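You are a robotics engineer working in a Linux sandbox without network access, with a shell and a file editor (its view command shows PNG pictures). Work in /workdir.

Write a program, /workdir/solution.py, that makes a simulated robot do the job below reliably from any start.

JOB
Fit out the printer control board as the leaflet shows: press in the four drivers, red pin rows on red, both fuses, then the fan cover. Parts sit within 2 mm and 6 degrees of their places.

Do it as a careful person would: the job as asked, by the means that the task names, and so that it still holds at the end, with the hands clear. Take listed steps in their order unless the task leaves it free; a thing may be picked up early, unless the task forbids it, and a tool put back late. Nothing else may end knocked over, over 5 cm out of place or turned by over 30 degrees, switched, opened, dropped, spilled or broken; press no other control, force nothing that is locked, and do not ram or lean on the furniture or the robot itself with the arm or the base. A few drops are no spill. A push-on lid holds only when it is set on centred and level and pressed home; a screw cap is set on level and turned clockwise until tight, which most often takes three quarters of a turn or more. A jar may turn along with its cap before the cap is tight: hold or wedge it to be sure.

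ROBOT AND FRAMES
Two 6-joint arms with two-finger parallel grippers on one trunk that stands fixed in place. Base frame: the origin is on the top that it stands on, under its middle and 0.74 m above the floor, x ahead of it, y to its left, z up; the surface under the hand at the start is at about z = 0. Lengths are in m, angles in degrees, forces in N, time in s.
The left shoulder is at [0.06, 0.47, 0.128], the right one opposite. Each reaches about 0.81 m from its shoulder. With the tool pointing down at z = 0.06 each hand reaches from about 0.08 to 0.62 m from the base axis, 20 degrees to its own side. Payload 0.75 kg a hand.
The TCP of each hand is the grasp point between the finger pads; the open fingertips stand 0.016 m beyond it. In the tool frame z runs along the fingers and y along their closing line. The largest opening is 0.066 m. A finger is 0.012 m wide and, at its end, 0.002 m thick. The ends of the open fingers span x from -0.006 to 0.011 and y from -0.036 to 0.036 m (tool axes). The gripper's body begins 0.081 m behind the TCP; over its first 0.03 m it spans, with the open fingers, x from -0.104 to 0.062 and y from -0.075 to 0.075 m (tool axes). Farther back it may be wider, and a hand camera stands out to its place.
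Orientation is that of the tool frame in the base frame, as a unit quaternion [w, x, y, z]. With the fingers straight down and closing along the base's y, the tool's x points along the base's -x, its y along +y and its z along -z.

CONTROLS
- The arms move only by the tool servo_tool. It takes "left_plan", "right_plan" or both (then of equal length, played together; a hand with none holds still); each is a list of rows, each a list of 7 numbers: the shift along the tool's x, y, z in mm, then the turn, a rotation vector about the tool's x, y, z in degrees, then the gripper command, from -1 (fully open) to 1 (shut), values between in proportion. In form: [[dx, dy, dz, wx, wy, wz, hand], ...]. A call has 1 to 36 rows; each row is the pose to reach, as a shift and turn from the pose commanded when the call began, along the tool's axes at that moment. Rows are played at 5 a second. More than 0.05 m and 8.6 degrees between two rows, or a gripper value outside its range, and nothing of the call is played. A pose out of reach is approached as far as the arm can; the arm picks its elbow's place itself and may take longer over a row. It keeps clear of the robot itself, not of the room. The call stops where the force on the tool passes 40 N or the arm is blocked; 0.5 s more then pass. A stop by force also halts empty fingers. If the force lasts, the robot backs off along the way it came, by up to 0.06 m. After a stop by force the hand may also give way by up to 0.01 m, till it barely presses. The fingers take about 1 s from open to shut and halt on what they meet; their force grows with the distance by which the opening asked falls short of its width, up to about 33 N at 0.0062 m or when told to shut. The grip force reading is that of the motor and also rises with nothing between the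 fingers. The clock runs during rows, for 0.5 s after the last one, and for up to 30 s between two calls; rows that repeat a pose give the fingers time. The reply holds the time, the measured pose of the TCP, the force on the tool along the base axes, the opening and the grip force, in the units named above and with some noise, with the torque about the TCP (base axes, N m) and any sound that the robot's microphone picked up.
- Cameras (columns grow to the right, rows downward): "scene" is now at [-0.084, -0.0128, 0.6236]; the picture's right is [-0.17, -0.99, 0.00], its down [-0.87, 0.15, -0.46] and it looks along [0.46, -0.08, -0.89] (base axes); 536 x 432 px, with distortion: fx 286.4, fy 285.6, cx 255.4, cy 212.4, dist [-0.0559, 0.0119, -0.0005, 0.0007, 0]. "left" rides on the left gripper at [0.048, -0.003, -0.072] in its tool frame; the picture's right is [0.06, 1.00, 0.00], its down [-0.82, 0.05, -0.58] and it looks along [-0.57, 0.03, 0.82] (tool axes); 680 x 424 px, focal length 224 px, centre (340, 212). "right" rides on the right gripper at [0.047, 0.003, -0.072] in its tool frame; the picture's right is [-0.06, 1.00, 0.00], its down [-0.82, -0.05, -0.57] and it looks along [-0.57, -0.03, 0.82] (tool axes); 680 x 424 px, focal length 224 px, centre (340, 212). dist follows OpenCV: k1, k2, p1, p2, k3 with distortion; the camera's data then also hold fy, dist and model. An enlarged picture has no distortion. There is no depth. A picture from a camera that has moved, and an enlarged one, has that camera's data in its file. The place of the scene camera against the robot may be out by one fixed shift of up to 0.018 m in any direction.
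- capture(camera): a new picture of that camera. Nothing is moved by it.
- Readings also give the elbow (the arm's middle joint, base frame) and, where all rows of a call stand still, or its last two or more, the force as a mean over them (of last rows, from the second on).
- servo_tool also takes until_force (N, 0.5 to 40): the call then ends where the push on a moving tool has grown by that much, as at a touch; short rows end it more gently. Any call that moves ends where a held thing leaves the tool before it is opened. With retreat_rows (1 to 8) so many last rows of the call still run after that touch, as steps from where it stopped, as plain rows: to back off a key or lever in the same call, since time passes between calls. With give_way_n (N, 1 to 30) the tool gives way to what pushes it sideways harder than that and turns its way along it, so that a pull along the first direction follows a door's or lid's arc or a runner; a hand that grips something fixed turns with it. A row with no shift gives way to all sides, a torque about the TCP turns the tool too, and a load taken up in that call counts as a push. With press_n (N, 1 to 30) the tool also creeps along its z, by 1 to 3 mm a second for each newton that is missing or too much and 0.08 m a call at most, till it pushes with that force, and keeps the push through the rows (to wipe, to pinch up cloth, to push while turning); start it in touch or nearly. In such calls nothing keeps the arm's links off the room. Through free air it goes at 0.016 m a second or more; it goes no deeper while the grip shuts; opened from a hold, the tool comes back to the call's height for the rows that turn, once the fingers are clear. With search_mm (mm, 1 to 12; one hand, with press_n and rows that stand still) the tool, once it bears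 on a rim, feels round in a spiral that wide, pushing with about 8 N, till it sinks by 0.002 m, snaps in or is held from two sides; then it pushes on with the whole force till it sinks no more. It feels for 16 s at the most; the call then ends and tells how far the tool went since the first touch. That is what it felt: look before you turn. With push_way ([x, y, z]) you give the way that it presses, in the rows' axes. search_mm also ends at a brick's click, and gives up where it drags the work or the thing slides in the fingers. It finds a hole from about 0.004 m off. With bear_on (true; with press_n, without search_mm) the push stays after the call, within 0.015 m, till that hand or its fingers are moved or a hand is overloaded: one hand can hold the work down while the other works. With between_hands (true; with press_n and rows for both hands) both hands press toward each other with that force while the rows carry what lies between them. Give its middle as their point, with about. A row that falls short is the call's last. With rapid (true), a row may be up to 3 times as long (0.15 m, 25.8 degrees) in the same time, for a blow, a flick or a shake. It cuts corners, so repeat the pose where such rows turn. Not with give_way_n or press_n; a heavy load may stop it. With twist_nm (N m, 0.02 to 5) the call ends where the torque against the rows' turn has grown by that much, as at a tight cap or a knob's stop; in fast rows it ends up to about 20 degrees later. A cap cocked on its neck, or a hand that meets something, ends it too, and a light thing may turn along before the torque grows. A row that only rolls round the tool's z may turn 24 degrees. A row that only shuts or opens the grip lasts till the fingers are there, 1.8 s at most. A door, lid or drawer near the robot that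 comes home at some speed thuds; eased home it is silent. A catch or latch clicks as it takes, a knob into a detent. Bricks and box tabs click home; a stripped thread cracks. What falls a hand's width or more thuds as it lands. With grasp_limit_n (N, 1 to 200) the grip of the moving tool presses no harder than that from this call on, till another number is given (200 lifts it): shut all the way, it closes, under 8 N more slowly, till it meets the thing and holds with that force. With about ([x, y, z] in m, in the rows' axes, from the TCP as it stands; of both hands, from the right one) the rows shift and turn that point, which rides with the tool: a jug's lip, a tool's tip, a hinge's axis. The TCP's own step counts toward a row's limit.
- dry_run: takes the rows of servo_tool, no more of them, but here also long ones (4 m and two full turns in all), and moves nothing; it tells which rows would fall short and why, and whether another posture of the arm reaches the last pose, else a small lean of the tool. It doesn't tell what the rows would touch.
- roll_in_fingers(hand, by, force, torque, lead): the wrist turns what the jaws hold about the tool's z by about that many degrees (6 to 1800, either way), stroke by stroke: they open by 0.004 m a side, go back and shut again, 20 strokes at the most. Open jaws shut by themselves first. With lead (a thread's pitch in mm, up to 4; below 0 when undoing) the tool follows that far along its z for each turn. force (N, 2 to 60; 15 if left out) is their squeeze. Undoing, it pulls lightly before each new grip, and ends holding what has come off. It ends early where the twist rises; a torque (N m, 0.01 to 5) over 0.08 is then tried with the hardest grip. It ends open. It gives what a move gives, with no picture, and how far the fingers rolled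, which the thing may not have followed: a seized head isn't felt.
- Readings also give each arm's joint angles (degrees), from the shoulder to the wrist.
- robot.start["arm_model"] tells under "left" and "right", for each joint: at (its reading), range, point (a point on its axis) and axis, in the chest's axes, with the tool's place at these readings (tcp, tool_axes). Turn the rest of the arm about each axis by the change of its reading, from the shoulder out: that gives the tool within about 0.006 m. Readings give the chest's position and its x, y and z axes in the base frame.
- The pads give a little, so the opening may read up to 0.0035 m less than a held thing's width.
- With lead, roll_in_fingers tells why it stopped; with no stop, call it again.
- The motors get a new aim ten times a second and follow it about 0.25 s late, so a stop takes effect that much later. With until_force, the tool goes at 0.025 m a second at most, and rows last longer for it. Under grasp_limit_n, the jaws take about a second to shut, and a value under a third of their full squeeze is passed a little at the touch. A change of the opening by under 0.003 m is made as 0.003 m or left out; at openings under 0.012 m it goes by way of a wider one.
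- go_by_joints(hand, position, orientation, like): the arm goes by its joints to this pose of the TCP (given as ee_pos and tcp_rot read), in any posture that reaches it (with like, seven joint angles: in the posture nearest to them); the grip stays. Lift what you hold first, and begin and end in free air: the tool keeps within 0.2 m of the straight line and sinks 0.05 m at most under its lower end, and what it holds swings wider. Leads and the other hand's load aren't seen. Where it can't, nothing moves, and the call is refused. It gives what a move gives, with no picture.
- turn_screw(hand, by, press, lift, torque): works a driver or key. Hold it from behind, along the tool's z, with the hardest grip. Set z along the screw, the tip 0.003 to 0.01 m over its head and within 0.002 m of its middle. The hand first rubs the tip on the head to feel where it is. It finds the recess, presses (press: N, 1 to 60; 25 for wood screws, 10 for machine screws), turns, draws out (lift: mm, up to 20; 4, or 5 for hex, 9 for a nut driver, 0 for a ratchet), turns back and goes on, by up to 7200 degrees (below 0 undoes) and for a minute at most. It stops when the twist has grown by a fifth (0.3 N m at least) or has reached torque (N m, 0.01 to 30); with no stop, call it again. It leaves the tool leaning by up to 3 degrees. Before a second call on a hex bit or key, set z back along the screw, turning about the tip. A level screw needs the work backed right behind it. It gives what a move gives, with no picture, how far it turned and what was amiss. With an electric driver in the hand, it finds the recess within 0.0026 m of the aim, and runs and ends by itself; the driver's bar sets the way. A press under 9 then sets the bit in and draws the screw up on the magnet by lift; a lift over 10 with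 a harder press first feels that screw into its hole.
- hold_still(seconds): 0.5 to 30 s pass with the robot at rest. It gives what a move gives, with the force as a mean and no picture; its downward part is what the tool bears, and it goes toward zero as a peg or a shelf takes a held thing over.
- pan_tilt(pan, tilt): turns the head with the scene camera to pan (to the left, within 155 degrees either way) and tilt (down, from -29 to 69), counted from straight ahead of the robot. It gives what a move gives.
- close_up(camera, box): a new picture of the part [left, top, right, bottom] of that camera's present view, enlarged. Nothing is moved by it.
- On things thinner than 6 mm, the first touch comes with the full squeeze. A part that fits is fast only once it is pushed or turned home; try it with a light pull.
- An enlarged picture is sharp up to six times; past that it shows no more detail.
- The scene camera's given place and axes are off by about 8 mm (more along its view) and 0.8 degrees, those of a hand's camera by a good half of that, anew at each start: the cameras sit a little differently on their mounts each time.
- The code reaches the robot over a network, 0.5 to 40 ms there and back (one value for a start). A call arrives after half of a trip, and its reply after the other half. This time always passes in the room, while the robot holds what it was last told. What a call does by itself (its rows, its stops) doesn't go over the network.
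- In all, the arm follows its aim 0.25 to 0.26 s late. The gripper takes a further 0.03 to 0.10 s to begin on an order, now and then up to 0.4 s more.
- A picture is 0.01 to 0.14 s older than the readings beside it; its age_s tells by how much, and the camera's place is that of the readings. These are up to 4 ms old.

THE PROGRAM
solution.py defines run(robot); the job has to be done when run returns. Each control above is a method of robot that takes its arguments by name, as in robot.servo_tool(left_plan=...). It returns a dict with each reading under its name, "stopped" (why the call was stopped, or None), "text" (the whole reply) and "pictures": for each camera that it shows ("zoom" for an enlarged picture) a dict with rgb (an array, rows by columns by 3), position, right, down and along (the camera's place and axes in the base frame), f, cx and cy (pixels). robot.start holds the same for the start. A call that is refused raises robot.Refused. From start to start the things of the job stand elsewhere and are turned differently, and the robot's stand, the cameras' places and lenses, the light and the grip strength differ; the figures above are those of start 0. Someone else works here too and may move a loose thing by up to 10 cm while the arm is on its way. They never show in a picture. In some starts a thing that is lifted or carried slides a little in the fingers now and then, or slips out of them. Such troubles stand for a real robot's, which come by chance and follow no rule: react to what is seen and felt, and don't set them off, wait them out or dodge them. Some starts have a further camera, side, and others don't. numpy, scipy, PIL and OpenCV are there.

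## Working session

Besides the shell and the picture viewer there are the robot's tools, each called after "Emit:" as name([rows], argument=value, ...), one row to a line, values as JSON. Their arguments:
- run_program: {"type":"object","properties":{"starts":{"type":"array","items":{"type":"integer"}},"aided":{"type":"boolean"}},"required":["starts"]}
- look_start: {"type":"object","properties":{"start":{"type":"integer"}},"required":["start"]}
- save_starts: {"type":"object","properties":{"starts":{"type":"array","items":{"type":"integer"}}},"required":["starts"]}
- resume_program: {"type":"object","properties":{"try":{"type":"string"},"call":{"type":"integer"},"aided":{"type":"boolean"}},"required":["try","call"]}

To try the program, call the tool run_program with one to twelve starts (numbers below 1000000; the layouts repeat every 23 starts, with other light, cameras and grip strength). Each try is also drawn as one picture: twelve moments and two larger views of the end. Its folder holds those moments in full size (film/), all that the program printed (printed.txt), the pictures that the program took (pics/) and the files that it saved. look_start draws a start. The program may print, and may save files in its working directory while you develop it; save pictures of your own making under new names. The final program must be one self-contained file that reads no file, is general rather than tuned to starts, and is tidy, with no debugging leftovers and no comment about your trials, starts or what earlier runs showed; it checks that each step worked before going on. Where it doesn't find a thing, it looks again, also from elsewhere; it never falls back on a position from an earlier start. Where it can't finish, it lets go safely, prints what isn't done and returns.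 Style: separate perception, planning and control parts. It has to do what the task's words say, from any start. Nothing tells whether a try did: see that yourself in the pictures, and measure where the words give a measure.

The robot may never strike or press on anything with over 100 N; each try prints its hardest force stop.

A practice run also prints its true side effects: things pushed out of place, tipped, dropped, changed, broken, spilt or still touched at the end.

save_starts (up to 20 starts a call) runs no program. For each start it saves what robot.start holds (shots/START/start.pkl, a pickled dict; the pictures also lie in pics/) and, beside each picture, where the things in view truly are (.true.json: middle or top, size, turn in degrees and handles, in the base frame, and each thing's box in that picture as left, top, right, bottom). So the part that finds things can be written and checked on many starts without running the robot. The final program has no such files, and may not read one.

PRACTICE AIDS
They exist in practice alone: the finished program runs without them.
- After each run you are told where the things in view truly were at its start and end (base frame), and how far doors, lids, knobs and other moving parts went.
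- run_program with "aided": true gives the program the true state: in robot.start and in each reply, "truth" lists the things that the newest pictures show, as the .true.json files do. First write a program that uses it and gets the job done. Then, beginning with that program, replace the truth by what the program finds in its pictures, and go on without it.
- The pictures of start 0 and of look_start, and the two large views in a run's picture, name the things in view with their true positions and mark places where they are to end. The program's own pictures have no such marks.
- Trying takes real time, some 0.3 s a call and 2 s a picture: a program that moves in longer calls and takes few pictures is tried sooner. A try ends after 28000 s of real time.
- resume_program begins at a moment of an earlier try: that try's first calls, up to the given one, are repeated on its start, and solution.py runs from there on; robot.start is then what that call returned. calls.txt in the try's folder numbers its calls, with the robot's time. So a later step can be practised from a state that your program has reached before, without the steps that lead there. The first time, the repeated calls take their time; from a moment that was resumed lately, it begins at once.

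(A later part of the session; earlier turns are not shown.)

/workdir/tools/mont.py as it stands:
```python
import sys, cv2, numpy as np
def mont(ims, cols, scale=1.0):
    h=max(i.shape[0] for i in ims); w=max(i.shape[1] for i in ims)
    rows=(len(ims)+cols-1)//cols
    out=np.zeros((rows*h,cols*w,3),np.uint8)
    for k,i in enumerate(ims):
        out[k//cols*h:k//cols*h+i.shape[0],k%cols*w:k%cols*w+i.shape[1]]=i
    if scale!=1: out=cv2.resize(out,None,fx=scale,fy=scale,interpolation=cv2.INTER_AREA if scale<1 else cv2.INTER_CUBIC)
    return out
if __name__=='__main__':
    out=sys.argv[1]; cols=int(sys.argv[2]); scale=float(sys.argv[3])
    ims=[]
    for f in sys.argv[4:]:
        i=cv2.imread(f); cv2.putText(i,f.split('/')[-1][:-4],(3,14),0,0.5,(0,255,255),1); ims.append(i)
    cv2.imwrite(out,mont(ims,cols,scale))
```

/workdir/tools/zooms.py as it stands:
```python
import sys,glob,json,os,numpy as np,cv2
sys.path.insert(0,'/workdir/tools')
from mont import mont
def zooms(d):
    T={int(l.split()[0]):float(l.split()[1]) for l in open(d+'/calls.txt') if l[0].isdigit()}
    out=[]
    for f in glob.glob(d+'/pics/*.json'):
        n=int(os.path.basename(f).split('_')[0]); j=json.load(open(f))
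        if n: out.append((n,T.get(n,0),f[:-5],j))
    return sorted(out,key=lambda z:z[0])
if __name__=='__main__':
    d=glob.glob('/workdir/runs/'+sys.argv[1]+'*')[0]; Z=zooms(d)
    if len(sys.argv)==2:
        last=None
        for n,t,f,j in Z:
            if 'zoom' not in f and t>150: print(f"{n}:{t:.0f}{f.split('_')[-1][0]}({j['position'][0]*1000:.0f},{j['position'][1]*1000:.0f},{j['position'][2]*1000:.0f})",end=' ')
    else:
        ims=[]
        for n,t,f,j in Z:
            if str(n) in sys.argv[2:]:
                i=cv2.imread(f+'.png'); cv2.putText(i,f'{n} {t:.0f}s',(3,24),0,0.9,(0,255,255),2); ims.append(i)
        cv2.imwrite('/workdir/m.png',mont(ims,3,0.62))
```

```bash
cd /workdir; cat tools/home.py | head -30; python3 tools/home.py 070 | tail -20; ls runs/070_start317 runs/070_start317/film
```

```text
import sys,glob,re
for d in sorted(glob.glob(f'/workdir/runs/{sys.argv[1]}*')):
    L=open(d+'/notes.txt').read().splitlines(); out=[]; arm='?'
    for l in L:
        if ' cost ' in l: arm=l.split()[1][0]+l.split()[2][-1]+' '+l.split()[4].split('>')[1]
        if l.startswith('after'):
            v=[float(x) for x in re.findall(r'-?\d+\.?\d*',l)]; out.append(f'{arm}:({v[0]:.1f},{v[1]:.1f},{v[2]:.1f};{v[4]:.0f})')
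        if l.startswith('HOME'):
            v=[float(x) for x in re.findall(r'-?\d+\.?\d*',l)]; out[-1]=out[-1].split('>')[0]+f">{v[0]:.0f}{'S' if 'True' in l else 'x'}({v[1]:.1f},{v[3]:.1f})"
    print(d[-3:],' '.join(out))
runs/070_start317:
calls.txt
film
film.png
pics
printed.txt
solution.py

runs/070_start317/film:
00_0s.png
01_40s.png
02_65s.png
03_108s.png
04_176s.png
05_260s.png
06_328s.png
07_470s.png
08_653s.png
09_848s.png
10_942s.png
11_1064s.pngTraceback (most recent call last):
  File "/workdir/tools/home.py", line 3, in <module>
    L=open(d+'/notes.txt').read().splitlines(); out=[]; arm='?'
      ~~~~^^^^^^^^^^^^^^^^
FileNotFoundError: [Errno 2] No such file or directory: '/workdir/runs/070_start316/notes.txt'
```

Emit:
run_program(starts=[324,325,326,327,328,329,330,331,333])

```text
start 324: the program ran to its end; ended at 1039 s after 889 calls; force stops 0; side effects: none; picture: runs/071_start324/film.png
truly, at the start (base frame, m): white motor driver middle [0.45, -0.282, 0.008], turned -46.0 degrees; white motor driver middle [0.116, -0.171, 0.008], turned 47.0 degrees; purple motor driver middle [0.112, -0.004, 0.008], turned 103.0 degrees; green motor driver middle [0.245, -0.317, 0.008], turned 65.0 degrees; red blade fuse middle [0.314, -0.186, 0.002], turned 126.0 degrees; blue blade fuse middle [0.462, -0.048, 0.002], turned -180.0 degrees; fan cover middle [0.419, 0.093, 0.024], turned 117.0 degrees; yellow air duct middle [0.364, 0.231, 0.011], turned -90.0 degrees; green air duct middle [0.42, 0.241, 0.011], turned -90.0 degrees; control board leaflet middle [0.614, 0.029, 0.133], turned -91.0 degrees; fan shroud middle [0.39, 0.31, 0.023], turned -90.0 degrees; fuse holder middle [0.235, -0.198, 0.006], turned -90.0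 degrees; carriage front plate middle [0.27, 0.325, 0.014], turned -90.0 degrees; hot end middle [0.403, 0.375, 0.011], turned -90.0 degrees; hot end clamp middle [0.425, 0.44, 0.013], turned -90.0 degrees; wheel spacer middle [0.217, 0.449, 0.005], turned 90.0 degrees
truly, at the end (base frame, m): white motor driver middle [0.328, 0.018, 0.025], turned -90.0 degrees; white motor driver middle [0.328, -0.014, 0.025], turned -90.0 degrees; purple motor driver middle [0.328, -0.046, 0.025], turned -90.0 degrees; green motor driver middle [0.328, -0.078, 0.025], turned -90.0 degrees; red blade fuse middle [0.276, 0.015, 0.022], turned 90.0 degrees; blue blade fuse middle [0.276, -0.025, 0.022], turned 90.0 degrees; fan cover middle [0.328, -0.03, 0.034], turned 90.0 degrees; wheel spacer middle [0.217, 0.449, 0.005], turned 90.0 degrees; carriage front plate middle [0.27, 0.325, 0.014], turned -90.0 degrees; wheel spacer middle [0.217, 0.493, 0.005], turned 90.0 degrees; carriage back plate middle [0.31, 0.515, 0.027], turned -90.0 degrees; hot end middle [0.403, 0.375, 0.011], turned -90.0 degrees; wheel spacer middle [0.217, 0.537, 0.005], turned 90.0 degrees; hot end clamp middle [0.425, 0.44, 0.013], turned -90.0 degrees; fan shroud middle [0.39, 0.31, 0.023], turned -90.0 degrees; hot end fan middle [0.425, 0.515, 0.005], turned -90.0 degrees
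All parts are pressed home.

start 325: the program ran to its end; ended at 1128 s after 938 calls; force stops 0; side effects: none; picture: runs/071_start325/film.png
truly, at the start (base frame, m): white motor driver middle [0.223, -0.111, 0.008], turned 71.0 degrees; white motor driver middle [0.36, -0.209, 0.008], turned 7.0 degrees; purple motor driver middle [0.398, -0.023, 0.008], turned -105.0 degrees; green motor driver middle [0.221, -0.276, 0.008], turned -83.0 degrees; red blade fuse middle [0.427, -0.147, 0.002], turned -61.0 degrees; fan cover middle [0.206, 0.16, 0.024], turned 20.0 degrees; fuse holder middle [0.235, -0.198, 0.006], turned -90.0 degrees; yellow air duct middle [0.364, 0.231, 0.011], turned -90.0 degrees; green air duct middle [0.42, 0.241, 0.011], turned -90.0 degrees; control board leaflet middle [0.574, -0.142, 0.133], turned -82.0 degrees; fan shroud middle [0.39, 0.31, 0.023], turned -90.0 degrees; carriage front plate middle [0.27, 0.325, 0.014], turned -90.0 degrees; hot end middle [0.403, 0.375, 0.011], turned -90.0 degrees; hot end clamp middle [0.425, 0.44, 0.013], turned -90.0 degrees
truly, at the end (base frame, m): white motor driver middle [0.328, -0.014, 0.025], turned -91.0 degrees; white motor driver middle [0.328, 0.018, 0.025], turned -90.0 degrees; purple motor driver middle [0.328, -0.046, 0.025], turned -90.0 degrees; red blade fuse middle [0.276, 0.015, 0.022], turned 90.0 degrees; fan cover middle [0.328, -0.03, 0.034], turned 90.0 degrees; carriage front plate middle [0.27, 0.325, 0.014], turned -90.0 degrees; carriage back plate middle [0.31, 0.515, 0.027], turned -90.0 degrees; fuse holder middle [0.235, -0.198, 0.006], turned -90.0 degrees; green air duct middle [0.42, 0.241, 0.011], turned -90.0 degrees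; print head leaflet middle [0.619, 0.515, 0.133], turned -90.0 degrees; control board leaflet middle [0.574, -0.142, 0.133], turned -82.0 degrees
All parts are pressed home.

start 326: the program ran to its end; ended at 2105 s after 1750 calls; force stops 0; side effects: none; picture: runs/071_start326/film.png
truly, at the start (base frame, m): white motor driver middle [0.186, -0.239, 0.008], turned 58.0 degrees; white motor driver middle [0.409, -0.21, 0.008], turned -5.0 degrees; purple motor driver middle [0.427, 0.118, 0.008], turned -91.0 degrees; green motor driver middle [0.226, 0.019, 0.008], turned -131.0 degrees; red blade fuse middle [0.196, -0.049, 0.002], turned 132.0 degrees; blue blade fuse middle [0.377, 0.071, 0.006], turned 4.0 degrees; fan cover middle [0.186, 0.186, 0.024], turned 75.0 degrees; fuse holder middle [0.235, -0.148, 0.006], turned -90.0 degrees; yellow air duct middle [0.364, 0.281, 0.011], turned -90.0 degrees; green air duct middle [0.42, 0.291, 0.011], turned -90.0 degrees; fan shroud middle [0.39, 0.36, 0.023], turned -90.0 degrees; control board leaflet middle [0.598, 0.057, 0.133], turned -94.0 degrees; carriage front plate middle [0.27, 0.375, 0.014], turned -90.0 degrees; hot end middle [0.403, 0.425, 0.011], turned -90.0 degrees; hot end clamp middle [0.425, 0.49, 0.013], turned -90.0 degrees; wheel spacer middle [0.217, 0.499, 0.005], turned 90.0 degrees
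truly, at the end (base frame, m): white motor driver middle [0.328, 0.068, 0.025], turned -90.0 degrees; white motor driver middle [0.328, 0.036, 0.025], turned -90.0 degrees; purple motor driver middle [0.328, 0.004, 0.025], turned -90.0 degrees; green motor driver middle [0.328, -0.028, 0.025], turned -88.0 degrees; red blade fuse middle [0.276, 0.065, 0.022], turned -90.0 degrees; blue blade fuse middle [0.247, -0.302, 0.002], turned 11.0 degrees; fan cover middle [0.186, 0.186, 0.024], turned 75.0 degrees; carriage front plate middle [0.27, 0.375, 0.014], turned -90.0 degrees; wheel spacer middle [0.217, 0.499, 0.005], turned 90.0 degrees; fan shroud middle [0.39, 0.36, 0.023], turned -90.0 degrees; hot end middle [0.403, 0.425, 0.011], turned -90.0 degrees; wheel spacer middle [0.217, 0.543, 0.005], turned 90.0 degrees; carriage back plate middle [0.31, 0.565, 0.027], turned -90.0 degrees; yellow air duct middle [0.364, 0.281, 0.011], turned -90.0 degrees; hot end clamp middle [0.425, 0.49, 0.013], turned -90.0 degrees; wheel spacer middle [0.217, 0.587, 0.005], turned 90.0 degrees
Looking again: the blue fuse is not where it was
Not done: 15 A fuse, fan cover

start 327: the program ran to its end; ended at 977 s after 814 calls; force stops 0; side effects: none; picture: runs/071_start327/film.png
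truly, at the start (base frame, m): white motor driver middle [0.324, -0.235, 0.008], turned 152.0 degrees; white motor driver middle [0.396, -0.139, 0.008], turned 142.0 degrees; purple motor driver middle [0.162, 0.047, 0.008], turned -117.0 degrees; green motor driver middle [0.229, -0.022, 0.008], turned 49.0 degrees; red blade fuse middle [0.061, -0.13, 0.002], turned 177.0 degrees; blue blade fuse middle [0.389, -0.299, 0.002], turned 4.0 degrees; fan cover middle [0.411, 0.067, 0.024], turned 130.0 degrees; fuse holder middle [0.235, -0.198, 0.006], turned -90.0 degrees; yellow air duct middle [0.364, 0.231, 0.011], turned -90.0 degrees; green air duct middle [0.42, 0.241, 0.011], turned -90.0 degrees; control board leaflet middle [0.61, 0.004, 0.133], turned -91.0 degrees; fan shroud middle [0.39, 0.31, 0.023], turned -90.0 degrees; carriage front plate middle [0.27, 0.325, 0.014], turned -90.0 degrees; hot end middle [0.403, 0.375, 0.011], turned -90.0 degrees; hot end clamp middle [0.425, 0.44, 0.013], turned -90.0 degrees
truly, at the end (base frame, m): white motor driver middle [0.328, -0.014, 0.025], turned -90.0 degrees; white motor driver middle [0.328, 0.018, 0.025], turned -90.0 degrees; purple motor driver middle [0.328, -0.046, 0.025], turned -90.0 degrees; green motor driver middle [0.328, -0.078, 0.025], turned -90.0 degrees; red blade fuse middle [0.276, 0.015, 0.022], turned 90.0 degrees; blue blade fuse middle [0.276, -0.025, 0.022], turned 90.0 degrees; fan cover middle [0.328, -0.03, 0.034], turned 90.0 degrees; wheel spacer middle [0.217, 0.449, 0.005], turned 90.0 degrees; wheel spacer middle [0.217, 0.493, 0.005], turned 90.0 degrees; carriage front plate middle [0.27, 0.325, 0.014], turned -90.0 degrees; carriage back plate middle [0.31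, 0.515, 0.027], turned -90.0 degrees; wheel spacer middle [0.217, 0.537, 0.005], turned 90.0 degrees; hot end middle [0.403, 0.375, 0.011], turned -90.0 degrees; hot end clamp middle [0.425, 0.44, 0.013], turned -90.0 degrees; fan shroud middle [0.39, 0.31, 0.023], turned -90.0 degrees; wheel spacer middle [0.217, 0.581, 0.005], turned 90.0 degrees
All parts are pressed home.

start 328: the program ran to its end; ended at 986 s after 862 calls; force stops 0; side effects: none; picture: runs/071_start328/film.png
truly, at the start (base frame, m): white motor driver middle [0.317, -0.173, 0.008], turned -134.0 degrees; white motor driver middle [0.395, -0.279, 0.008], turned -34.0 degrees; purple motor driver middle [0.187, -0.107, 0.008], turned -50.0 degrees; green motor driver middle [0.382, -0.198, 0.008], turned 88.0 degrees; red blade fuse middle [0.141, -0.193, 0.002], turned -176.0 degrees; blue blade fuse middle [0.309, 0.115, 0.002], turned 35.0 degrees; fan cover middle [0.192, 0.118, 0.024], turned -173.0 degrees; yellow air duct middle [0.364, 0.231, 0.011], turned -90.0 degrees; control board leaflet middle [0.582, -0.043, 0.133], turned -93.0 degrees; green air duct middle [0.42, 0.241, 0.011], turned -90.0 degrees; fan shroud middle [0.39, 0.31, 0.023], turned -90.0 degrees; fuse holder middle [0.235, -0.198, 0.006], turned -90.0 degrees; carriage front plate middle [0.27, 0.325, 0.014], turned -90.0 degrees; hot end middle [0.403, 0.375, 0.011], turned -90.0 degrees; hot end clamp middle [0.425, 0.44, 0.013], turned -90.0 degrees
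truly, at the end (base frame, m): green motor driver middle [0.328, -0.078, 0.025], turned -90.0 degrees; red blade fuse middle [0.276, 0.015, 0.022], turned 90.0 degrees; blue blade fuse middle [0.276, -0.025, 0.022], turned 90.0 degrees; fan cover middle [0.328, -0.03, 0.034], turned 90.0 degrees; wheel spacer middle [0.217, 0.449, 0.005], turned 90.0 degrees; wheel spacer middle [0.217, 0.493, 0.005], turned 90.0 degrees; carriage front plate middle [0.27, 0.325, 0.014], turned -90.0 degrees; carriage back plate middle [0.31, 0.515, 0.027], turned -90.0 degrees; wheel spacer middle [0.217, 0.537, 0.005], turned 90.0 degrees; hot end middle [0.403, 0.375, 0.011], turned -90.0 degrees; hot end clamp middle [0.425, 0.44, 0.013], turned -90.0 degrees; fan shroud middle [0.39, 0.31, 0.023], turned -90.0 degrees; hot end fan middle [0.425, 0.515, 0.005], turned -90.0 degrees; yellow air duct middle [0.364, 0.231, 0.011], turned -90.0 degrees; fuse holder middle [0.235, -0.198, 0.006], turned -90.0 degrees; fan guard middle [0.425, 0.587, 0.004], turned -90.0 degrees
All parts are pressed home.

start 329: the program ran to its end; ended at 1185 s after 959 calls; force stops 0; side effects: none; picture: runs/071_start329/film.png
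truly, at the start (base frame, m): white motor driver middle [0.264, -0.29, 0.008], turned -63.0 degrees; white motor driver middle [0.111, -0.001, 0.008], turned -93.0 degrees; purple motor driver middle [0.423, -0.123, 0.008], turned 101.0 degrees; green motor driver middle [0.375, -0.129, 0.008], turned -1.0 degrees; red blade fuse middle [0.424, -0.013, 0.002], turned 60.0 degrees; blue blade fuse middle [0.195, -0.199, 0.007], turned -82.0 degrees; fan cover middle [0.193, 0.203, 0.024], turned 180.0 degrees; yellow air duct middle [0.364, 0.281, 0.011], turned -90.0 degrees; green air duct middle [0.42, 0.291, 0.011], turned -90.0 degrees; control board leaflet middle [0.575, 0.079, 0.133], turned -90.0 degrees; fuse holder middle [0.216, -0.168, 0.006], turned -103.0 degrees; fan shroud middle [0.39, 0.36, 0.023], turned -90.0 degrees; carriage front plate middle [0.27, 0.375, 0.014], turned -90.0 degrees; hot end middle [0.403, 0.425, 0.011], turned -90.0 degrees; hot end clamp middle [0.425, 0.49, 0.013], turned -90.0 degrees; wheel spacer middle [0.217, 0.499, 0.005], turned 90.0 degrees
truly, at the end (base frame, m): white motor driver middle [0.328, 0.068, 0.025], turned -90.0 degrees; white motor driver middle [0.328, 0.036, 0.025], turned -90.0 degrees; purple motor driver middle [0.328, 0.004, 0.025], turned -90.0 degrees; green motor driver middle [0.328, -0.028, 0.025], turned -90.0 degrees; red blade fuse middle [0.276, 0.065, 0.022], turned 90.0 degrees; blue blade fuse middle [0.276, 0.025, 0.022], turned 90.0 degrees; fan cover middle [0.328, 0.02, 0.034], turned -90.0 degrees; carriage front plate middle [0.27, 0.375, 0.014], turned -90.0 degrees; wheel spacer middle [0.217, 0.499, 0.005], turned 90.0 degrees; fan shroud middle [0.39, 0.36, 0.023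], turned -90.0 degrees; hot end middle [0.403, 0.425, 0.011], turned -90.0 degrees; wheel spacer middle [0.217, 0.543, 0.005], turned 90.0 degrees; carriage back plate middle [0.31, 0.565, 0.027], turned -90.0 degrees; yellow air duct middle [0.364, 0.281, 0.011], turned -90.0 degrees; hot end clamp middle [0.425, 0.49, 0.013], turned -90.0 degrees; wheel spacer middle [0.217, 0.587, 0.005], turned 90.0 degrees
All parts are pressed home.

start 330: the program ran to its end; ended at 1063 s after 896 calls; force stops 0; side effects: none; picture: runs/071_start330/film.png
truly, at the start (base frame, m): white motor driver middle [0.34, -0.32, 0.008], turned -102.0 degrees; white motor driver middle [0.136, -0.319, 0.008], turned 4.0 degrees; purple motor driver middle [0.196, -0.324, 0.008], turned 8.0 degrees; green motor driver middle [0.329, -0.229, 0.008], turned -83.0 degrees; red blade fuse middle [0.131, -0.24, 0.002], turned 20.0 degrees; blue blade fuse middle [0.173, -0.079, 0.002], turned 66.0 degrees; fan cover middle [0.248, 0.12, 0.024], turned 160.0 degrees; yellow air duct middle [0.364, 0.181, 0.011], turned -90.0 degrees; green air duct middle [0.42, 0.191, 0.011], turned -90.0 degrees; fuse holder middle [0.235, -0.248, 0.006], turned -90.0 degrees; fan shroud middle [0.39, 0.26, 0.023], turned -90.0 degrees; carriage front plate middle [0.27, 0.275, 0.014], turned -90.0 degrees; control board leaflet middle [0.606, -0.146, 0.133], turned -85.0 degrees
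truly, at the end (base frame, m): white motor driver middle [0.328, -0.032, 0.025], turned -90.0 degrees; white motor driver middle [0.328, -0.064, 0.025], turned -90.0 degrees; purple motor driver middle [0.328, -0.096, 0.025], turned -90.0 degrees; green motor driver middle [0.328, -0.128, 0.025], turned -90.0 degrees; red blade fuse middle [0.276, -0.035, 0.022], turned 90.0 degrees; blue blade fuse middle [0.276, -0.075, 0.022], turned 90.0 degrees; fan cover middle [0.328, -0.08, 0.034], turned 90.0 degrees; carriage back plate middle [0.31, 0.465, 0.027], turned -90.0 degrees; wheel spacer middle [0.217, 0.399, 0.005], turned 90.0 degrees; wheel spacer middle [0.217, 0.443, 0.005], turned 90.0 degrees; wheel spacer middle [0.217, 0.487, 0.005], turned 90.0 degrees; wheel spacer middle [0.217, 0.531, 0.005], turned 90.0 degrees; carriage front plate middle [0.271, 0.279, 0.014], turned -89.0 degrees; hot end clamp middle [0.425, 0.39, 0.013], turned -90.0 degrees; hot end middle [0.403, 0.325, 0.011], turned -90.0 degrees; hot end fan middle [0.425, 0.465, 0.005], turned -90.0 degrees
Looking again: the fan cover is not where it was
All parts are pressed home.

start 331: the program ran to its end; ended at 1111 s after 973 calls; force stops 0; side effects: none; picture: runs/071_start331/film.png
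truly, at the start (base frame, m): white motor driver middle [0.111, -0.152, 0.008], turned 112.0 degrees; white motor driver middle [0.412, -0.282, 0.008], turned 27.0 degrees; purple motor driver middle [0.209, -0.153, 0.008], turned -50.0 degrees; green motor driver middle [0.304, -0.397, 0.008], turned -35.0 degrees; red blade fuse middle [0.172, -0.076, 0.002], turned -58.0 degrees; blue blade fuse middle [0.331, 0.041, 0.002], turned -94.0 degrees; fan cover middle [0.177, 0.049, 0.024], turned -6.0 degrees; fan guard middle [0.425, 0.487, 0.004], turned -90.0 degrees; hot end fan middle [0.425, 0.415, 0.005], turned -90.0 degrees; thumb nut middle [0.39, 0.55, 0.007], turned 90.0 degrees; carriage back plate middle [0.31, 0.415, 0.027], turned -90.0 degrees; thumb nut middle [0.337, 0.55, 0.007], turned 90.0 degrees; hot end clamp middle [0.425, 0.34, 0.013], turned -90.0 degrees; thumb nut middle [0.39, 0.606, 0.007], turned 90.0 degrees; thumb nut middle [0.337, 0.606, 0.007], turned 90.0 degrees; print head leaflet middle [0.619, 0.415, 0.133], turned -90.0 degrees
truly, at the end (base frame, m): red blade fuse middle [0.276, -0.085, 0.022], turned 90.0 degrees; blue blade fuse middle [0.276, -0.125, 0.022], turned -90.0 degrees; fan cover middle [0.328, -0.13, 0.034], turned 90.0 degrees; carriage back plate middle [0.31, 0.415, 0.027], turned -90.0 degrees; wheel spacer middle [0.217, 0.437, 0.005], turned 90.0 degrees; wheel spacer middle [0.217, 0.393, 0.005], turned 90.0 degrees; wheel spacer middle [0.217, 0.481, 0.005], turned 90.0 degrees; wheel spacer middle [0.217, 0.349, 0.005], turned 90.0 degrees; fuse holder middle [0.235, -0.298, 0.006], turned -90.0 degrees; hot end fan middle [0.425, 0.415, 0.005], turned -90.0 degrees; hot end clamp middle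 [0.425, 0.34, 0.013], turned -90.0 degrees; fan guard middle [0.425, 0.487, 0.004], turned -90.0 degrees; hot end middle [0.403, 0.275, 0.011], turned -90.0 degrees; carriage front plate middle [0.27, 0.225, 0.014], turned -90.0 degrees; fan shroud middle [0.39, 0.21, 0.023], turned -90.0 degrees; yellow air duct middle [0.364, 0.131, 0.011], turned -90.0 degrees
Looking again: the purple driver is not where it was
All parts are pressed home.

start 333: the program ran to its end; ended at 1073 s after 898 calls; force stops 0; side effects: none; picture: runs/071_start333/film.png
truly, at the start (base frame, m): white motor driver middle [0.443, 0.037, 0.008], turned -15.0 degrees; white motor driver middle [0.332, -0.248, 0.008], turned 2.0 degrees; purple motor driver middle [0.18, -0.123, 0.008], turned -105.0 degrees; green motor driver middle [0.312, -0.16, 0.008], turned -14.0 degrees; red blade fuse middle [0.421, -0.217, 0.002], turned -106.0 degrees; blue blade fuse middle [0.205, -0.056, 0.002], turned 33.0 degrees; fan cover middle [0.129, 0.017, 0.024], turned -105.0 degrees; yellow air duct middle [0.364, 0.281, 0.011], turned -90.0 degrees; green air duct middle [0.42, 0.291, 0.011], turned -90.0 degrees; control board leaflet middle [0.597, 0.115, 0.133], turned -86.0 degrees; fuse holder middle [0.235, -0.148, 0.006], turned -90.0 degrees; fan shroud middle [0.39, 0.36, 0.023], turned -90.0 degrees; carriage front plate middle [0.27, 0.375, 0.014], turned -90.0 degrees; hot end middle [0.403, 0.425, 0.011], turned -90.0 degrees; hot end clamp middle [0.425, 0.49, 0.013], turned -90.0 degrees
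truly, at the end (base frame, m): red blade fuse middle [0.276, 0.065, 0.022], turned -90.0 degrees; blue blade fuse middle [0.276, 0.025, 0.022], turned 90.0 degrees; fan cover middle [0.328, 0.02, 0.034], turned 90.0 degrees; carriage front plate middle [0.27, 0.375, 0.014], turned -90.0 degrees; wheel spacer middle [0.217, 0.499, 0.005], turned 90.0 degrees; fan shroud middle [0.39, 0.36, 0.023], turned -90.0 degrees; hot end middle [0.403, 0.425, 0.011], turned -90.0 degrees; wheel spacer middle [0.217, 0.543, 0.005], turned 90.0 degrees; carriage back plate middle [0.31, 0.565, 0.027], turned -90.0 degrees; hot end clamp middle [0.425, 0.49, 0.013], turned -90.0 degrees; yellow air duct middle [0.364, 0.281, 0.011], turned -90.0 degrees; wheel spacer middle [0.217, 0.587, 0.005], turned 90.0 degrees; green air duct middle [0.42, 0.291, 0.011], turned -90.0 degrees; hot end fan middle [0.425, 0.565, 0.005], turned -90.0 degrees; wheel spacer middle [0.217, 0.631, 0.005], turned 90.0 degrees; fan guard middle [0.425, 0.637, 0.004], turned -90.0 degrees
All parts are pressed home.
```

```bash
cd /workdir; python3 tools/zooms.py 071_start326 | tr ' ' '\n' | awk -F: '{split($2,a,"[a-z]"); if (a[1]>800) printf "%s ", $0}' | cut -c1-5000; echo; ls runs/071_start326/film
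```

```text
654:815l(239,68,168) 660:820l(456,87,115) 667:826l(282,161,271) 670:836l(278,299,270) 672:837l(364,122,275) 674:840l(285,122,283) 677:842l(160,-17,282) 681:845r(282,-168,268) 683:846r(289,-300,269) 685:849r(291,-432,271) 687:849r(362,-260,261) 689:854r(283,-263,266) 692:858r(150,-135,261) 694:859r(397,-39,133) 708:881r(399,-38,90) 716:886r(399,-66,125) 728:902r(400,-66,81) 733:906r(399,-66,124) 736:907r(295,-351,129) 750:922r(267,-346,136) 761:938r(267,-347,94) 770:943r(204,-350,130) 783:961r(204,-351,88) 788:963r(207,-351,132) 791:966r(392,-267,138) 805:986r(378,-198,148) 816:1000r(380,-198,104) 824:1006r(392,-276,132) 835:1020r(392,-273,90) 840:1024r(393,-273,135) 843:1025r(399,-338,129) 858:1045r(356,-393,131) 870:1061r(356,-389,91) 878:1070r(404,-336,128) 891:1089r(401,-336,86) 896:1106r(401,-337,129) 900:1108r(337,-290,136) 920:1130r(282,-168,267) 922:1132r(288,-300,268) 925:1133r(291,-433,271) 927:1134r(362,-261,260) 929:1137r(283,-264,265) 931:1137r(151,-136,261) 935:1148l(281,160,271) 937:1149l(278,299,270) 939:1150l(364,122,275) 941:1152l(285,121,284) 944:1157l(161,-17,283) 949:1164r(267,-256,149) 959:1172r(267,-254,103) 967:1184r(340,-291,134) 977:1191r(338,-289,90) 982:1196r(339,-291,136) 985:1201r(357,-309,128) 1001:1221r(422,-329,134) 1012:1230r(420,-329,92) 1020:1242r(355,-308,126) 1029:1250r(356,-309,84) 1034:1254r(357,-309,128) 1037:1261r(336,-419,135) 1053:1280r(325,-340,148) 1066:1290r(326,-341,104) 1074:1302r(337,-421,134) 1084:1311r(337,-417,90) 1089:1315r(337,-419,136) 1092:1320r(343,-203,129) 1107:1339r(321,-271,133) 1119:1348r(319,-268,90) 1127:1360r(345,-201,128) 1139:1369r(342,-201,85) 1144:1375r(343,-202,130) 1147:1379r(314,-179,128) 1162:1397r(376,-201,132) 1174:1414r(374,-202,88) 1183:1427r(312,-179,126) 1192:1443r(312,-179,82) 1197:1449r(313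,-179,127) 1200:1449r(258,-341,127) 1218:1470r(280,-168,269) 1220:1473r(287,-300,270) 1222:1473r(290,-433,272) 1225:1478r(361,-261,261) 1227:1482r(283,-263,265) 1229:1483r(150,-135,261) 1233:1486l(282,161,270) 1235:1490l(279,298,270) 1238:1497l(363,122,275) 1240:1497l(286,121,283) 1243:1501l(160,-18,283) 1247:1504r(291,-404,132) 1256:1513r(283,-396,93) 1264:1524r(257,-340,128) 1273:1530r(256,-340,84) 1278:1536r(259,-340,129) 1281:1538r(228,-334,132) 1296:1557r(262,-269,142) 1308:1570r(263,-269,98) 1316:1578r(227,-336,131) 1326:1588r(228,-334,87) 1331:1593r(228,-334,133) 1334:1595r(346,-401,132) 1349:1615r(400,-349,143) 1358:1627r(400,-351,100) 1366:1634r(344,-403,132) 1376:1647r(346,-401,88) 1382:1653r(347,-401,133) 1385:1655r(418,-390,134) 1400:1675r(350,-352,147) 1409:1682r(350,-350,102) 1417:1692r(421,-390,133) 1426:1703r(420,-387,91) 1434:1716r(350,-352,147) 1447:1737r(350,-350,102) 1456:1744r(447,-405,106) 1465:1762r(444,-402,64) 1477:1773r(283,-169,269) 1479:1773r(288,-300,270) 1482:1784r(292,-433,273) 1484:1786r(363,-261,262) 1486:1788r(282,-264,265) 1488:1789r(151,-136,261) 1492:1792l(282,161,271) 1494:1796l(278,299,269) 1496:1806l(364,122,276) 1498:1806l(286,122,284) 1501:1810l(160,-17,282) 1505:1813r(315,-348,112) 1514:1824r(315,-346,71) 1523:1832r(459,-410,70) 1534:1846r(454,-408,27) 1539:1852r(456,-407,71) 1543:1854r(66,-239,78) 1558:1874r(169,-294,134) 1568:1889r(164,-293,91) 1576:1896r(163,-292,133) 1586:1910r(163,-293,91) 1594:1916r(68,-241,93) 1605:1928r(67,-242,47) 1610:1932r(69,-241,94) 1613:1937r(282,-374,87) 1628:1954r(234,-265,147) 1638:1967r(234,-264,102) 1646:1973r(271,-336,133) 1655:1987r(270,-333,90) 1660:1991r(271,-334,135) 1663:1996r(427,-233,132) 1677:2010r(349,-222,145) 1686:2024r(350,-220,101) 1695:2035r(429,-232,132) 1705:2052r(428,-232,89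) 1710:2057r(429,-232,133) 1713:2067r(264,-249,128) 1728:2079r(313,-294,132) 1737:2088r(311,-294,90) 1749:2104r(282,-168,267) 

00_0s.png
01_57s.png
02_108s.png
03_195s.png
04_339s.png
05_519s.png
06_718s.png
07_987s.png
08_1220s.png
09_1501s.png
10_1760s.png
11_2105s.png
```

View /workdir/runs/071_start326/film.png

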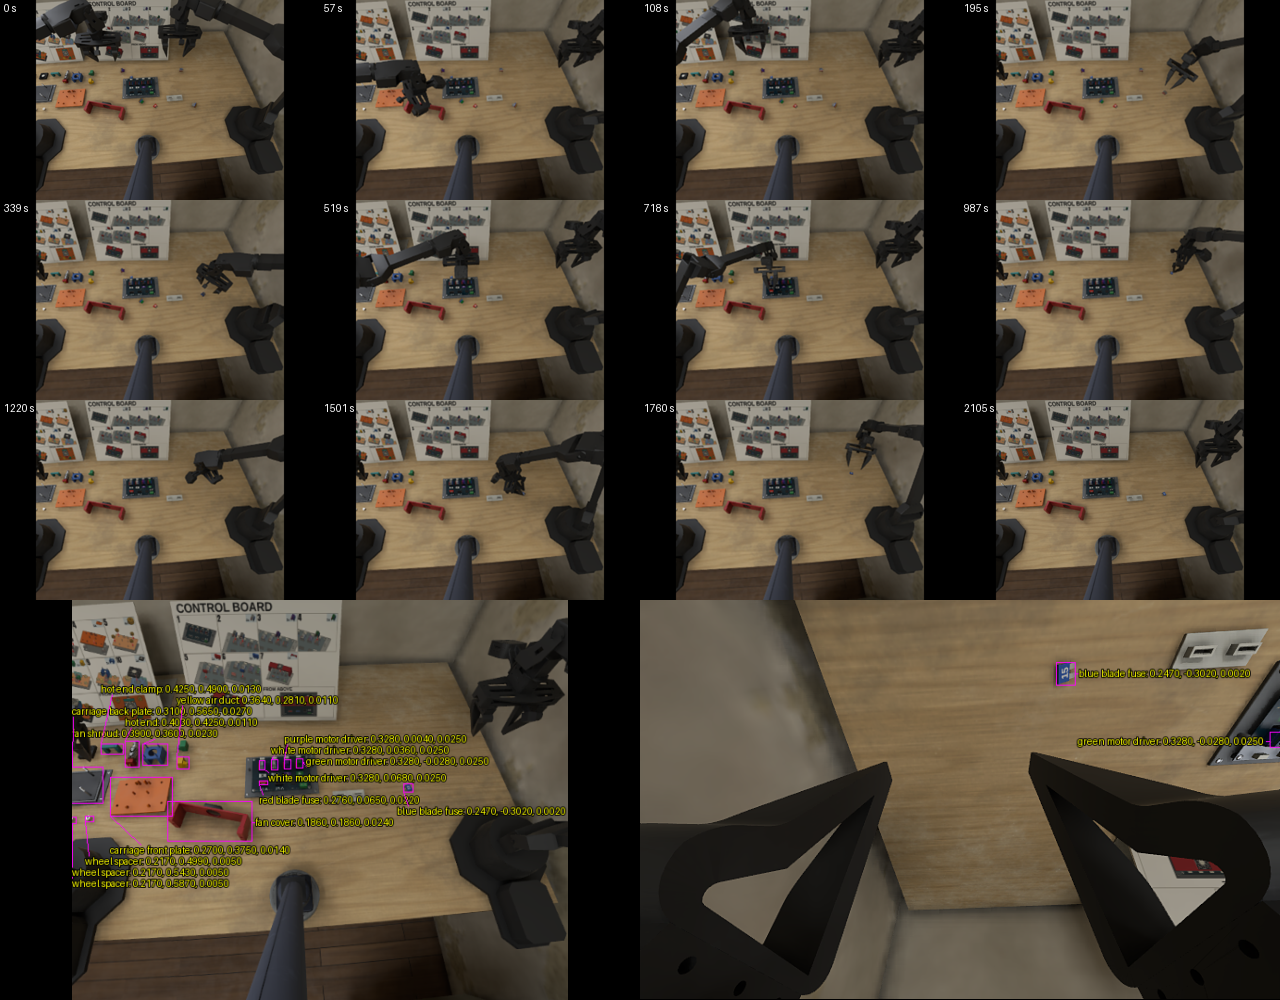

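```bash
cd /workdir; python3 tools/zooms.py 071_start326 751 762 817 871 960 1013 1067 1120 1309; awk '$1>=750 && $1<=772' runs/071_start326/calls.txt | tr '\n' ';' | cut -c1-900; head -3 runs/071_start326/calls.txt | cut -c1-300
```

```text
750 922.5 s servo_tool;751 923.2 s servo_tool;752 924.3 s servo_tool;753 927.2 s servo_tool;754 928.0 s servo_tool;755 929.3 s servo_tool;756 933.6 s servo_tool;757 933.7 s capture;758 933.7 s close_up;759 934.6 s servo_tool;760 935.9 s servo_tool;761 937.8 s servo_tool;762 938.6 s servo_tool;763 939.3 s servo_tool;764 940.0 s servo_tool;765 940.7 s servo_tool;766 941.5 s servo_tool;767 941.5 s capture;768 941.5 s close_up;769 942.4 s servo_tool;770 943.3 s servo_tool;771 946.2 s servo_tool;772 946.9 s servo_tool;
1 0.8 s go_by_joints
2 1.5 s servo_tool
3 2.4 s servo_tool
```

View /workdir/m.png

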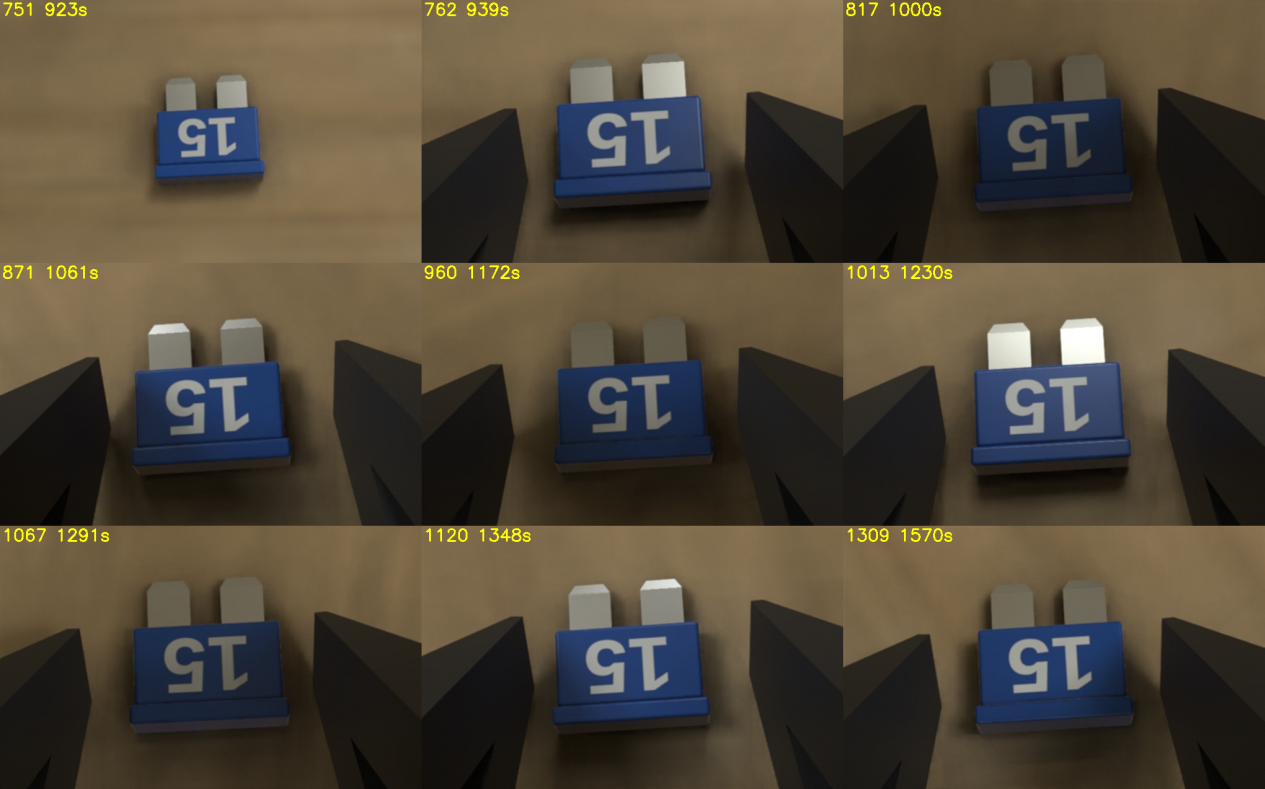

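```bash
cd /workdir; grep -n "misses" -B6 -A6 src/f_planning.py | sed -n 1,110p
```

```text
58-    costs, tools = np.full(len(tools), np.inf), tools[usable]
59-    fingers, body = clearances(relief, tools, *openings)
60-    costs[usable] = np.where((body < 3 * MM) | (fingers < -10 * MM), np.inf,
61-                             np.maximum(1 - body / (15 * MM), 0) ** 2 + np.maximum(-fingers, 0) / (2 * MM)
62-                             + np.maximum(1 - room[usable] / 0.35, 0) ** 2 + 0.3 * (1 + tools[:, 2, 2])
63-                             + 3 * crowding(arm, tools) ** 2)
64:    for shunned in arm.stops + arm.misses:
65-        costs[usable] += 1.5 * np.exp((tools[:, :3, 2] @ shunned[:3, 2] - 1) / 0.03
66-                                      - np.sum((tools[:, :2, 3] - shunned[:2, 3]) ** 2, 1) / (40 * MM) ** 2)
67-    return costs
68-
69-
70-def seating_costs(grasps):
```

```bash
cd /workdir; awk '$1>=755 && $1<=835 {printf "%s:%s%.1f ", $1, substr($4,1,2), $2-p; } {p=$2}' runs/071_start326/calls.txt; echo; grep -n "^RISE" src/*.py; grep -n "def feel_down" -A32 src/h_control.py; grep -n "def covered" -A16 src/f_planning.py; grep -n "def grip" -A16 src/h_control.py
```

```text
755:se1.3 756:se4.3 757:ca0.1 758:cl0.0 759:se0.9 760:se1.3 761:se1.9 762:se0.8 763:se0.7 764:se0.7 765:se0.7 766:se0.8 767:ca0.0 768:cl0.0 769:se0.9 770:se0.9 771:se2.9 772:se0.7 773:se1.3 774:se5.0 775:ca0.0 776:cl0.0 777:se0.9 778:se1.5 779:se2.0 780:se0.7 781:se0.7 782:se0.9 783:se0.7 784:se0.7 785:se0.7 786:ca0.1 787:cl0.0 788:se0.8 789:se1.1 790:se2.1 791:ca0.1 792:cl0.0 793:se8.0 794:ca0.0 795:cl0.0 796:se2.6 797:se0.7 798:se0.7 799:se0.7 800:se0.7 801:se0.8 802:se0.7 803:se1.1 804:se2.9 805:se0.8 806:se1.5 807:se5.0 808:ca0.0 809:cl0.1 810:se0.9 811:se1.3 812:se1.9 813:se0.8 814:se0.7 815:se0.7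 816:se0.7 817:se0.8 818:se0.7 819:se0.7 820:ca0.0 821:cl0.0 822:se0.9 823:se0.9 824:se3.0 825:se0.7 826:se1.3 827:se5.1 828:ca0.0 829:cl0.1 830:se0.9 831:se1.7 832:se1.9 833:se0.8 834:se0.7 835:se0.7 
src/f_planning.py:15:RISE = 45 * MM                                                          # from where a part or a seat is approached
191:    def feel_down(self, point, height, step=2 * MM, patience=1.0):
192-        """Sinks a point, with the shoulder alone, till it is at a height or is held up by more than friction."""
193-        q, level = self.q, self.height(point)
194-        radius = np.linalg.norm((apply(self.tool, point) - self.kinematics.shoulder)[:2])
195-        slack, margin = 0.005 * radius, patience * max(0.0055 * radius, 2.2 * MM)
196-        while height + 0.4 * MM < (before := self.height(point)) < level + slack + margin:
197-            level -= np.clip(before - height, 1 * MM, max(step, 0.004 * radius))
198-            target = self.swung(q, point, level)
199-            self.play([target - self.lag(target, self.SHOULDER)])
200-            if before - self.height(point) > 0.7 * step:
201-                slack = max(self.height(point) - level, 0.002 * radius)
202-
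203-    def relax(self):
204-        """Puts each joint's aim where the joint neither creeps nor is easily jogged."""
205-        self.play([self.q - self.lag(self.q, np.zeros(6))])
206-
207-    def grip(self, opening):
208-        """Opens the fingers to a width; 0 shuts them with the full squeeze."""
209-        self.relax()
210-        self.command = float(np.clip(1 - 2 * opening / self.WIDEST, -1, 1))
211-        self.play([self.aim, self.aim])
212-
213-    def lean(self, q, point, force, rows=1):
214-        """Aims so that, resting at q, a point of the tool bears down with a force."""
215-        tool, points, axes = self.kinematics.chain(q + self.offsets)
216-        torques = np.cross(axes, apply(tool, point) - points) @ (-force * Z)
217-        aim = q + torques / self.STIFFNESS - self.lag(q, np.clip(torques / self.STIFFNESS / 0.004, -1, 1))
218-        self.play(list(np.linspace(self.aim, aim, rows + 1)[1:]))
219-
220-    def lean_plumb(self, start, point, force, lead):
221-        """Bears down with a point that is about to sink by lead, and keeps it right under where it was at a start."""
222-        sunk = apply(start, point)[2] - self.height(point)
223-        self.lean(self.joints_for(shifted(start, -Z * (sunk + lead))), point, force)
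97:    def covered(self, origins, axes):
98-        """How much of the face (mm^2) a finger covers, for origins and axes of the tool in the part's frame."""
99-        local = (self.face - origins[..., None, :]) @ axes / MM
100-        behind = 16 - local[..., 2]
101-        inside = np.minimum(behind, np.minimum(local[..., 0] + 1.5 + 0.15 * behind, 9.4 + 0.2 * behind - local[..., 0]))
102-        return np.clip(inside + 0.5, 0, 1).mean(-1) * self.area
103-
104-    def deepest(self, floors):
105-        """For each way, the tool's pose in the part's frame that covers most of the face and keeps the fingers
106-        above the floors; with the area (mm^2) covered."""
107-        middle, axes = self.face.mean(0), self.rotations
108-        sideways = np.linspace(-8, 8, 33)[:, None] * MM
109-        origins = middle - axes @ TIP + sideways[..., None] * axes[:, :, 0]
110-        corners = np.einsum("kij,pj->kpi", axes, np.vstack([finger_points(width, (16, 8, 0))
111-                                                            for width in (self.opening, self.width)]))
112-        depth = np.full(origins.shape[:2], 7 * MM)
113-        for *normal, offset in [*floors, (*Z, self.grip.lowest * MM)]:
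207:    def grip(self, opening):
208-        """Opens the fingers to a width; 0 shuts them with the full squeeze."""
209-        self.relax()
210-        self.command = float(np.clip(1 - 2 * opening / self.WIDEST, -1, 1))
211-        self.play([self.aim, self.aim])
212-
213-    def lean(self, q, point, force, rows=1):
214-        """Aims so that, resting at q, a point of the tool bears down with a force."""
215-        tool, points, axes = self.kinematics.chain(q + self.offsets)
216-        torques = np.cross(axes, apply(tool, point) - points) @ (-force * Z)
217-        aim = q + torques / self.STIFFNESS - self.lag(q, np.clip(torques / self.STIFFNESS / 0.004, -1, 1))
218-        self.play(list(np.linspace(self.aim, aim, rows + 1)[1:]))
219-
220-    def lean_plumb(self, start, point, force, lead):
221-        """Bears down with a point that is about to sink by lead, and keeps it right under where it was at a start."""
222-        sunk = apply(start, point)[2] - self.height(point)
223-        self.lean(self.joints_for(shifted(start, -Z * (sunk + lead))), point, force)
```

```bash
cd /workdir; cat runs/06[0-36]*/notes.txt | grep "^cover 9.73\|^cover 1[0-2]\." | awk '{gsub(/[\[\]]/," "); printf "%.2f/%s ", $3/$2, $6}' | tr ' ' '\n' | sort -n | head -30 | tr '\n' ' '; echo; cat runs/06[0-36]*/notes.txt | grep -c "^cover 9.73\|^cover 1[0-2]\."; sed -n '/^def plan_step/,/^def [a-z_]*(/p' src/f_planning.py | head -70
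```

```text
1.23/-0.81 1.38/-1.13 1.44/-0.81 1.63/-0.78 1.69/-1.52 1.74/-0.82 1.76/-1.42 1.80/-1.72 1.93/-2.6 1.97/-2.71 2.03/-2.06 2.18/-2.63 2.29/-2.68 
13
def plan_step(scene, arms, model, seat):
    """The next move toward a seat: of a part of this model, or of one that is in the way. None if none helps."""

    def cheapest(after=None):
        """The best move toward the seat as things lie now, or after another move."""
        gone, come = ([after.thing], [Thing(after.thing.model, after.end)]) if after else ([], [])
        moves = [plan_move(thing, arms, scene.relief([thing, *gone], come), seat) for thing in scene.of(model)]
        return min(filter(None, moves), key=lambda move: move.cost, default=None)

    def distance(thing, point):
        return np.linalg.norm((apply(thing.place, thing.model.shape.edge_points) - point)[:, :2], axis=1).min()

    def aside(thing, points):
        return plan_move(thing, arms, scene.relief([thing]), shun=lambda places: sum(
            4 * np.maximum(1 - np.linalg.norm(places[:, :3, 3] - point, axis=1) / 0.2, 0) for point in points))

    points = [seat[:3, 3]] + [thing.middle for thing in scene.of(model)]
    others = sorted((thing for thing in scene.loose if thing.model is not model and not scene.in_own_seat(thing)),
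                    key=lambda thing: min(distance(thing, point) for point in points))
    for thing in others:
        if distance(thing, points[0]) < 30 * MM and thing.corners[:, 2].max() > seat[2, 3]:
            return aside(thing, points)
    move = cheapest()
    for thing in others[:2] if move is None or move.cost > 7 else []:
        clearing = aside(thing, points)
        freed = clearing and cheapest(clearing)
        if freed and (move is None or clearing.cost + freed.cost < move.cost):
            return clearing
    return move


def plan_set_aside(move, relief):
```

```bash
cd /workdir; sed -n '/^def seating_costs/,/^class/p' src/f_planning.py; grep -n "seating_costs" src/*.py; sed -n '/^def plan_move/,/^def plan_step/p' src/f_planning.py; ls runs/067_start303/*.pkl | head -3
```

```text
def seating_costs(grasps):
    """How ill tool poses in a part's frame suit its seating: the camera has to see it from the side, not end-on."""
    up = grasps[:, 2, :3]
    return 6 * (1 + up @ BEST_LEAN) + 9 * np.maximum(up[:, 0], 0)


def floor_of(model, place):
    """The level plane under a part, in its own frame: normal and offset."""
    return (*place[2, :3], (model.shape.corners @ place[2, :3]).min() + 0.5 * MM)


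SEAT_FLOOR = (0.0, 0.0, 1.0, 0.5 * MM)


class Grasps:
src/f_planning.py:70:def seating_costs(grasps):
src/f_planning.py:231:                reach[-1] += seating_costs(pairs[len(groups) - 1])
def plan_move(thing, arms, relief, seat=None, shun=None):
    """The first of the cheapest moves that bring a thing to a seat, or None.

    Without a seat the aim is any station; shun then gives the added cost of its poses.
    """
    model = thing.model
    groups = [(thing.place[None], np.zeros(1))] + stations(thing, relief)
    floors = [floor_of(model, places[0]) for places, _ in groups]
    if seat is not None:
        groups.append((np.array([seat @ pose(turn(Z, yaw)) for yaw in (0, 180)[:1 + model.symmetric]]), np.zeros(1)))
        floors.append(SEAT_FLOOR)
    options = []
    for rank, grasps in enumerate(map(Grasps, model.grips)):
        pairs = {}
        for a, b in itertools.combinations_with_replacement(range(len(groups)), 2):
            tools, area = grasps.deepest([floors[a], floors[b]])
            pairs[a, b] = pairs[b, a] = np.where(area > 7, 1 + rank + 8 / np.maximum(area, 1), np.inf)
            if a == b:
                pairs[a] = tools
        for arm in arms:
            reach = [posture_costs(arm, relief, (places[:, None] @ pairs[a]).reshape(-1, 4, 4), grasps.opening,
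                                   *[grasps.width] * (a == 0)).reshape(len(places), -1) + costs[:, None]
                     for a, (places, costs) in enumerate(groups)]
            if seat is not None:
                reach[-1] += seating_costs(pairs[len(groups) - 1])
            options.append((arm, grasps, pairs, reach))
    ends = range(1, len(groups))
    to_go = {b: shun(groups[b][0]) if seat is None else np.full(len(groups[b][0]), 0 if b == ends[-1] else np.inf)
             for b in ends}
    for _ in range(2 if seat is not None else 0):
        for a in ends[:-1]:
            for _, _, pairs, reach in options:
                onward = np.min([pairs[a, b] + (reach[b] + to_go[b][:, None]).min(0) for b in ends], axis=0)
                to_go[a] = np.minimum(to_go[a], (reach[a] + onward).min(1))
    moves = []
    for (arm, grasps, pairs, reach), b in itertools.product(options, ends):
        seating = seat is not None and b == ends[-1]
        costs = reach[0] + pairs[0, b] + reach[b] + to_go[b][:, None] + 5 * (seating and not lies_free(thing, relief))
        index, way = np.unravel_index(costs.argmin(), costs.shape)
        moves.append(Move(arm, thing, grasps, way, groups[b][0][index], seating, costs.min()))
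    best = min(moves, key=lambda move: move.cost, default=None)
    return best if best and np.isfinite(best.cost) else None


def plan_step(scene, arms, model, seat):
runs/067_start303/log.pkl
runs/067_start303/moves.pkl
runs/067_start303/scene0182.pkl
```

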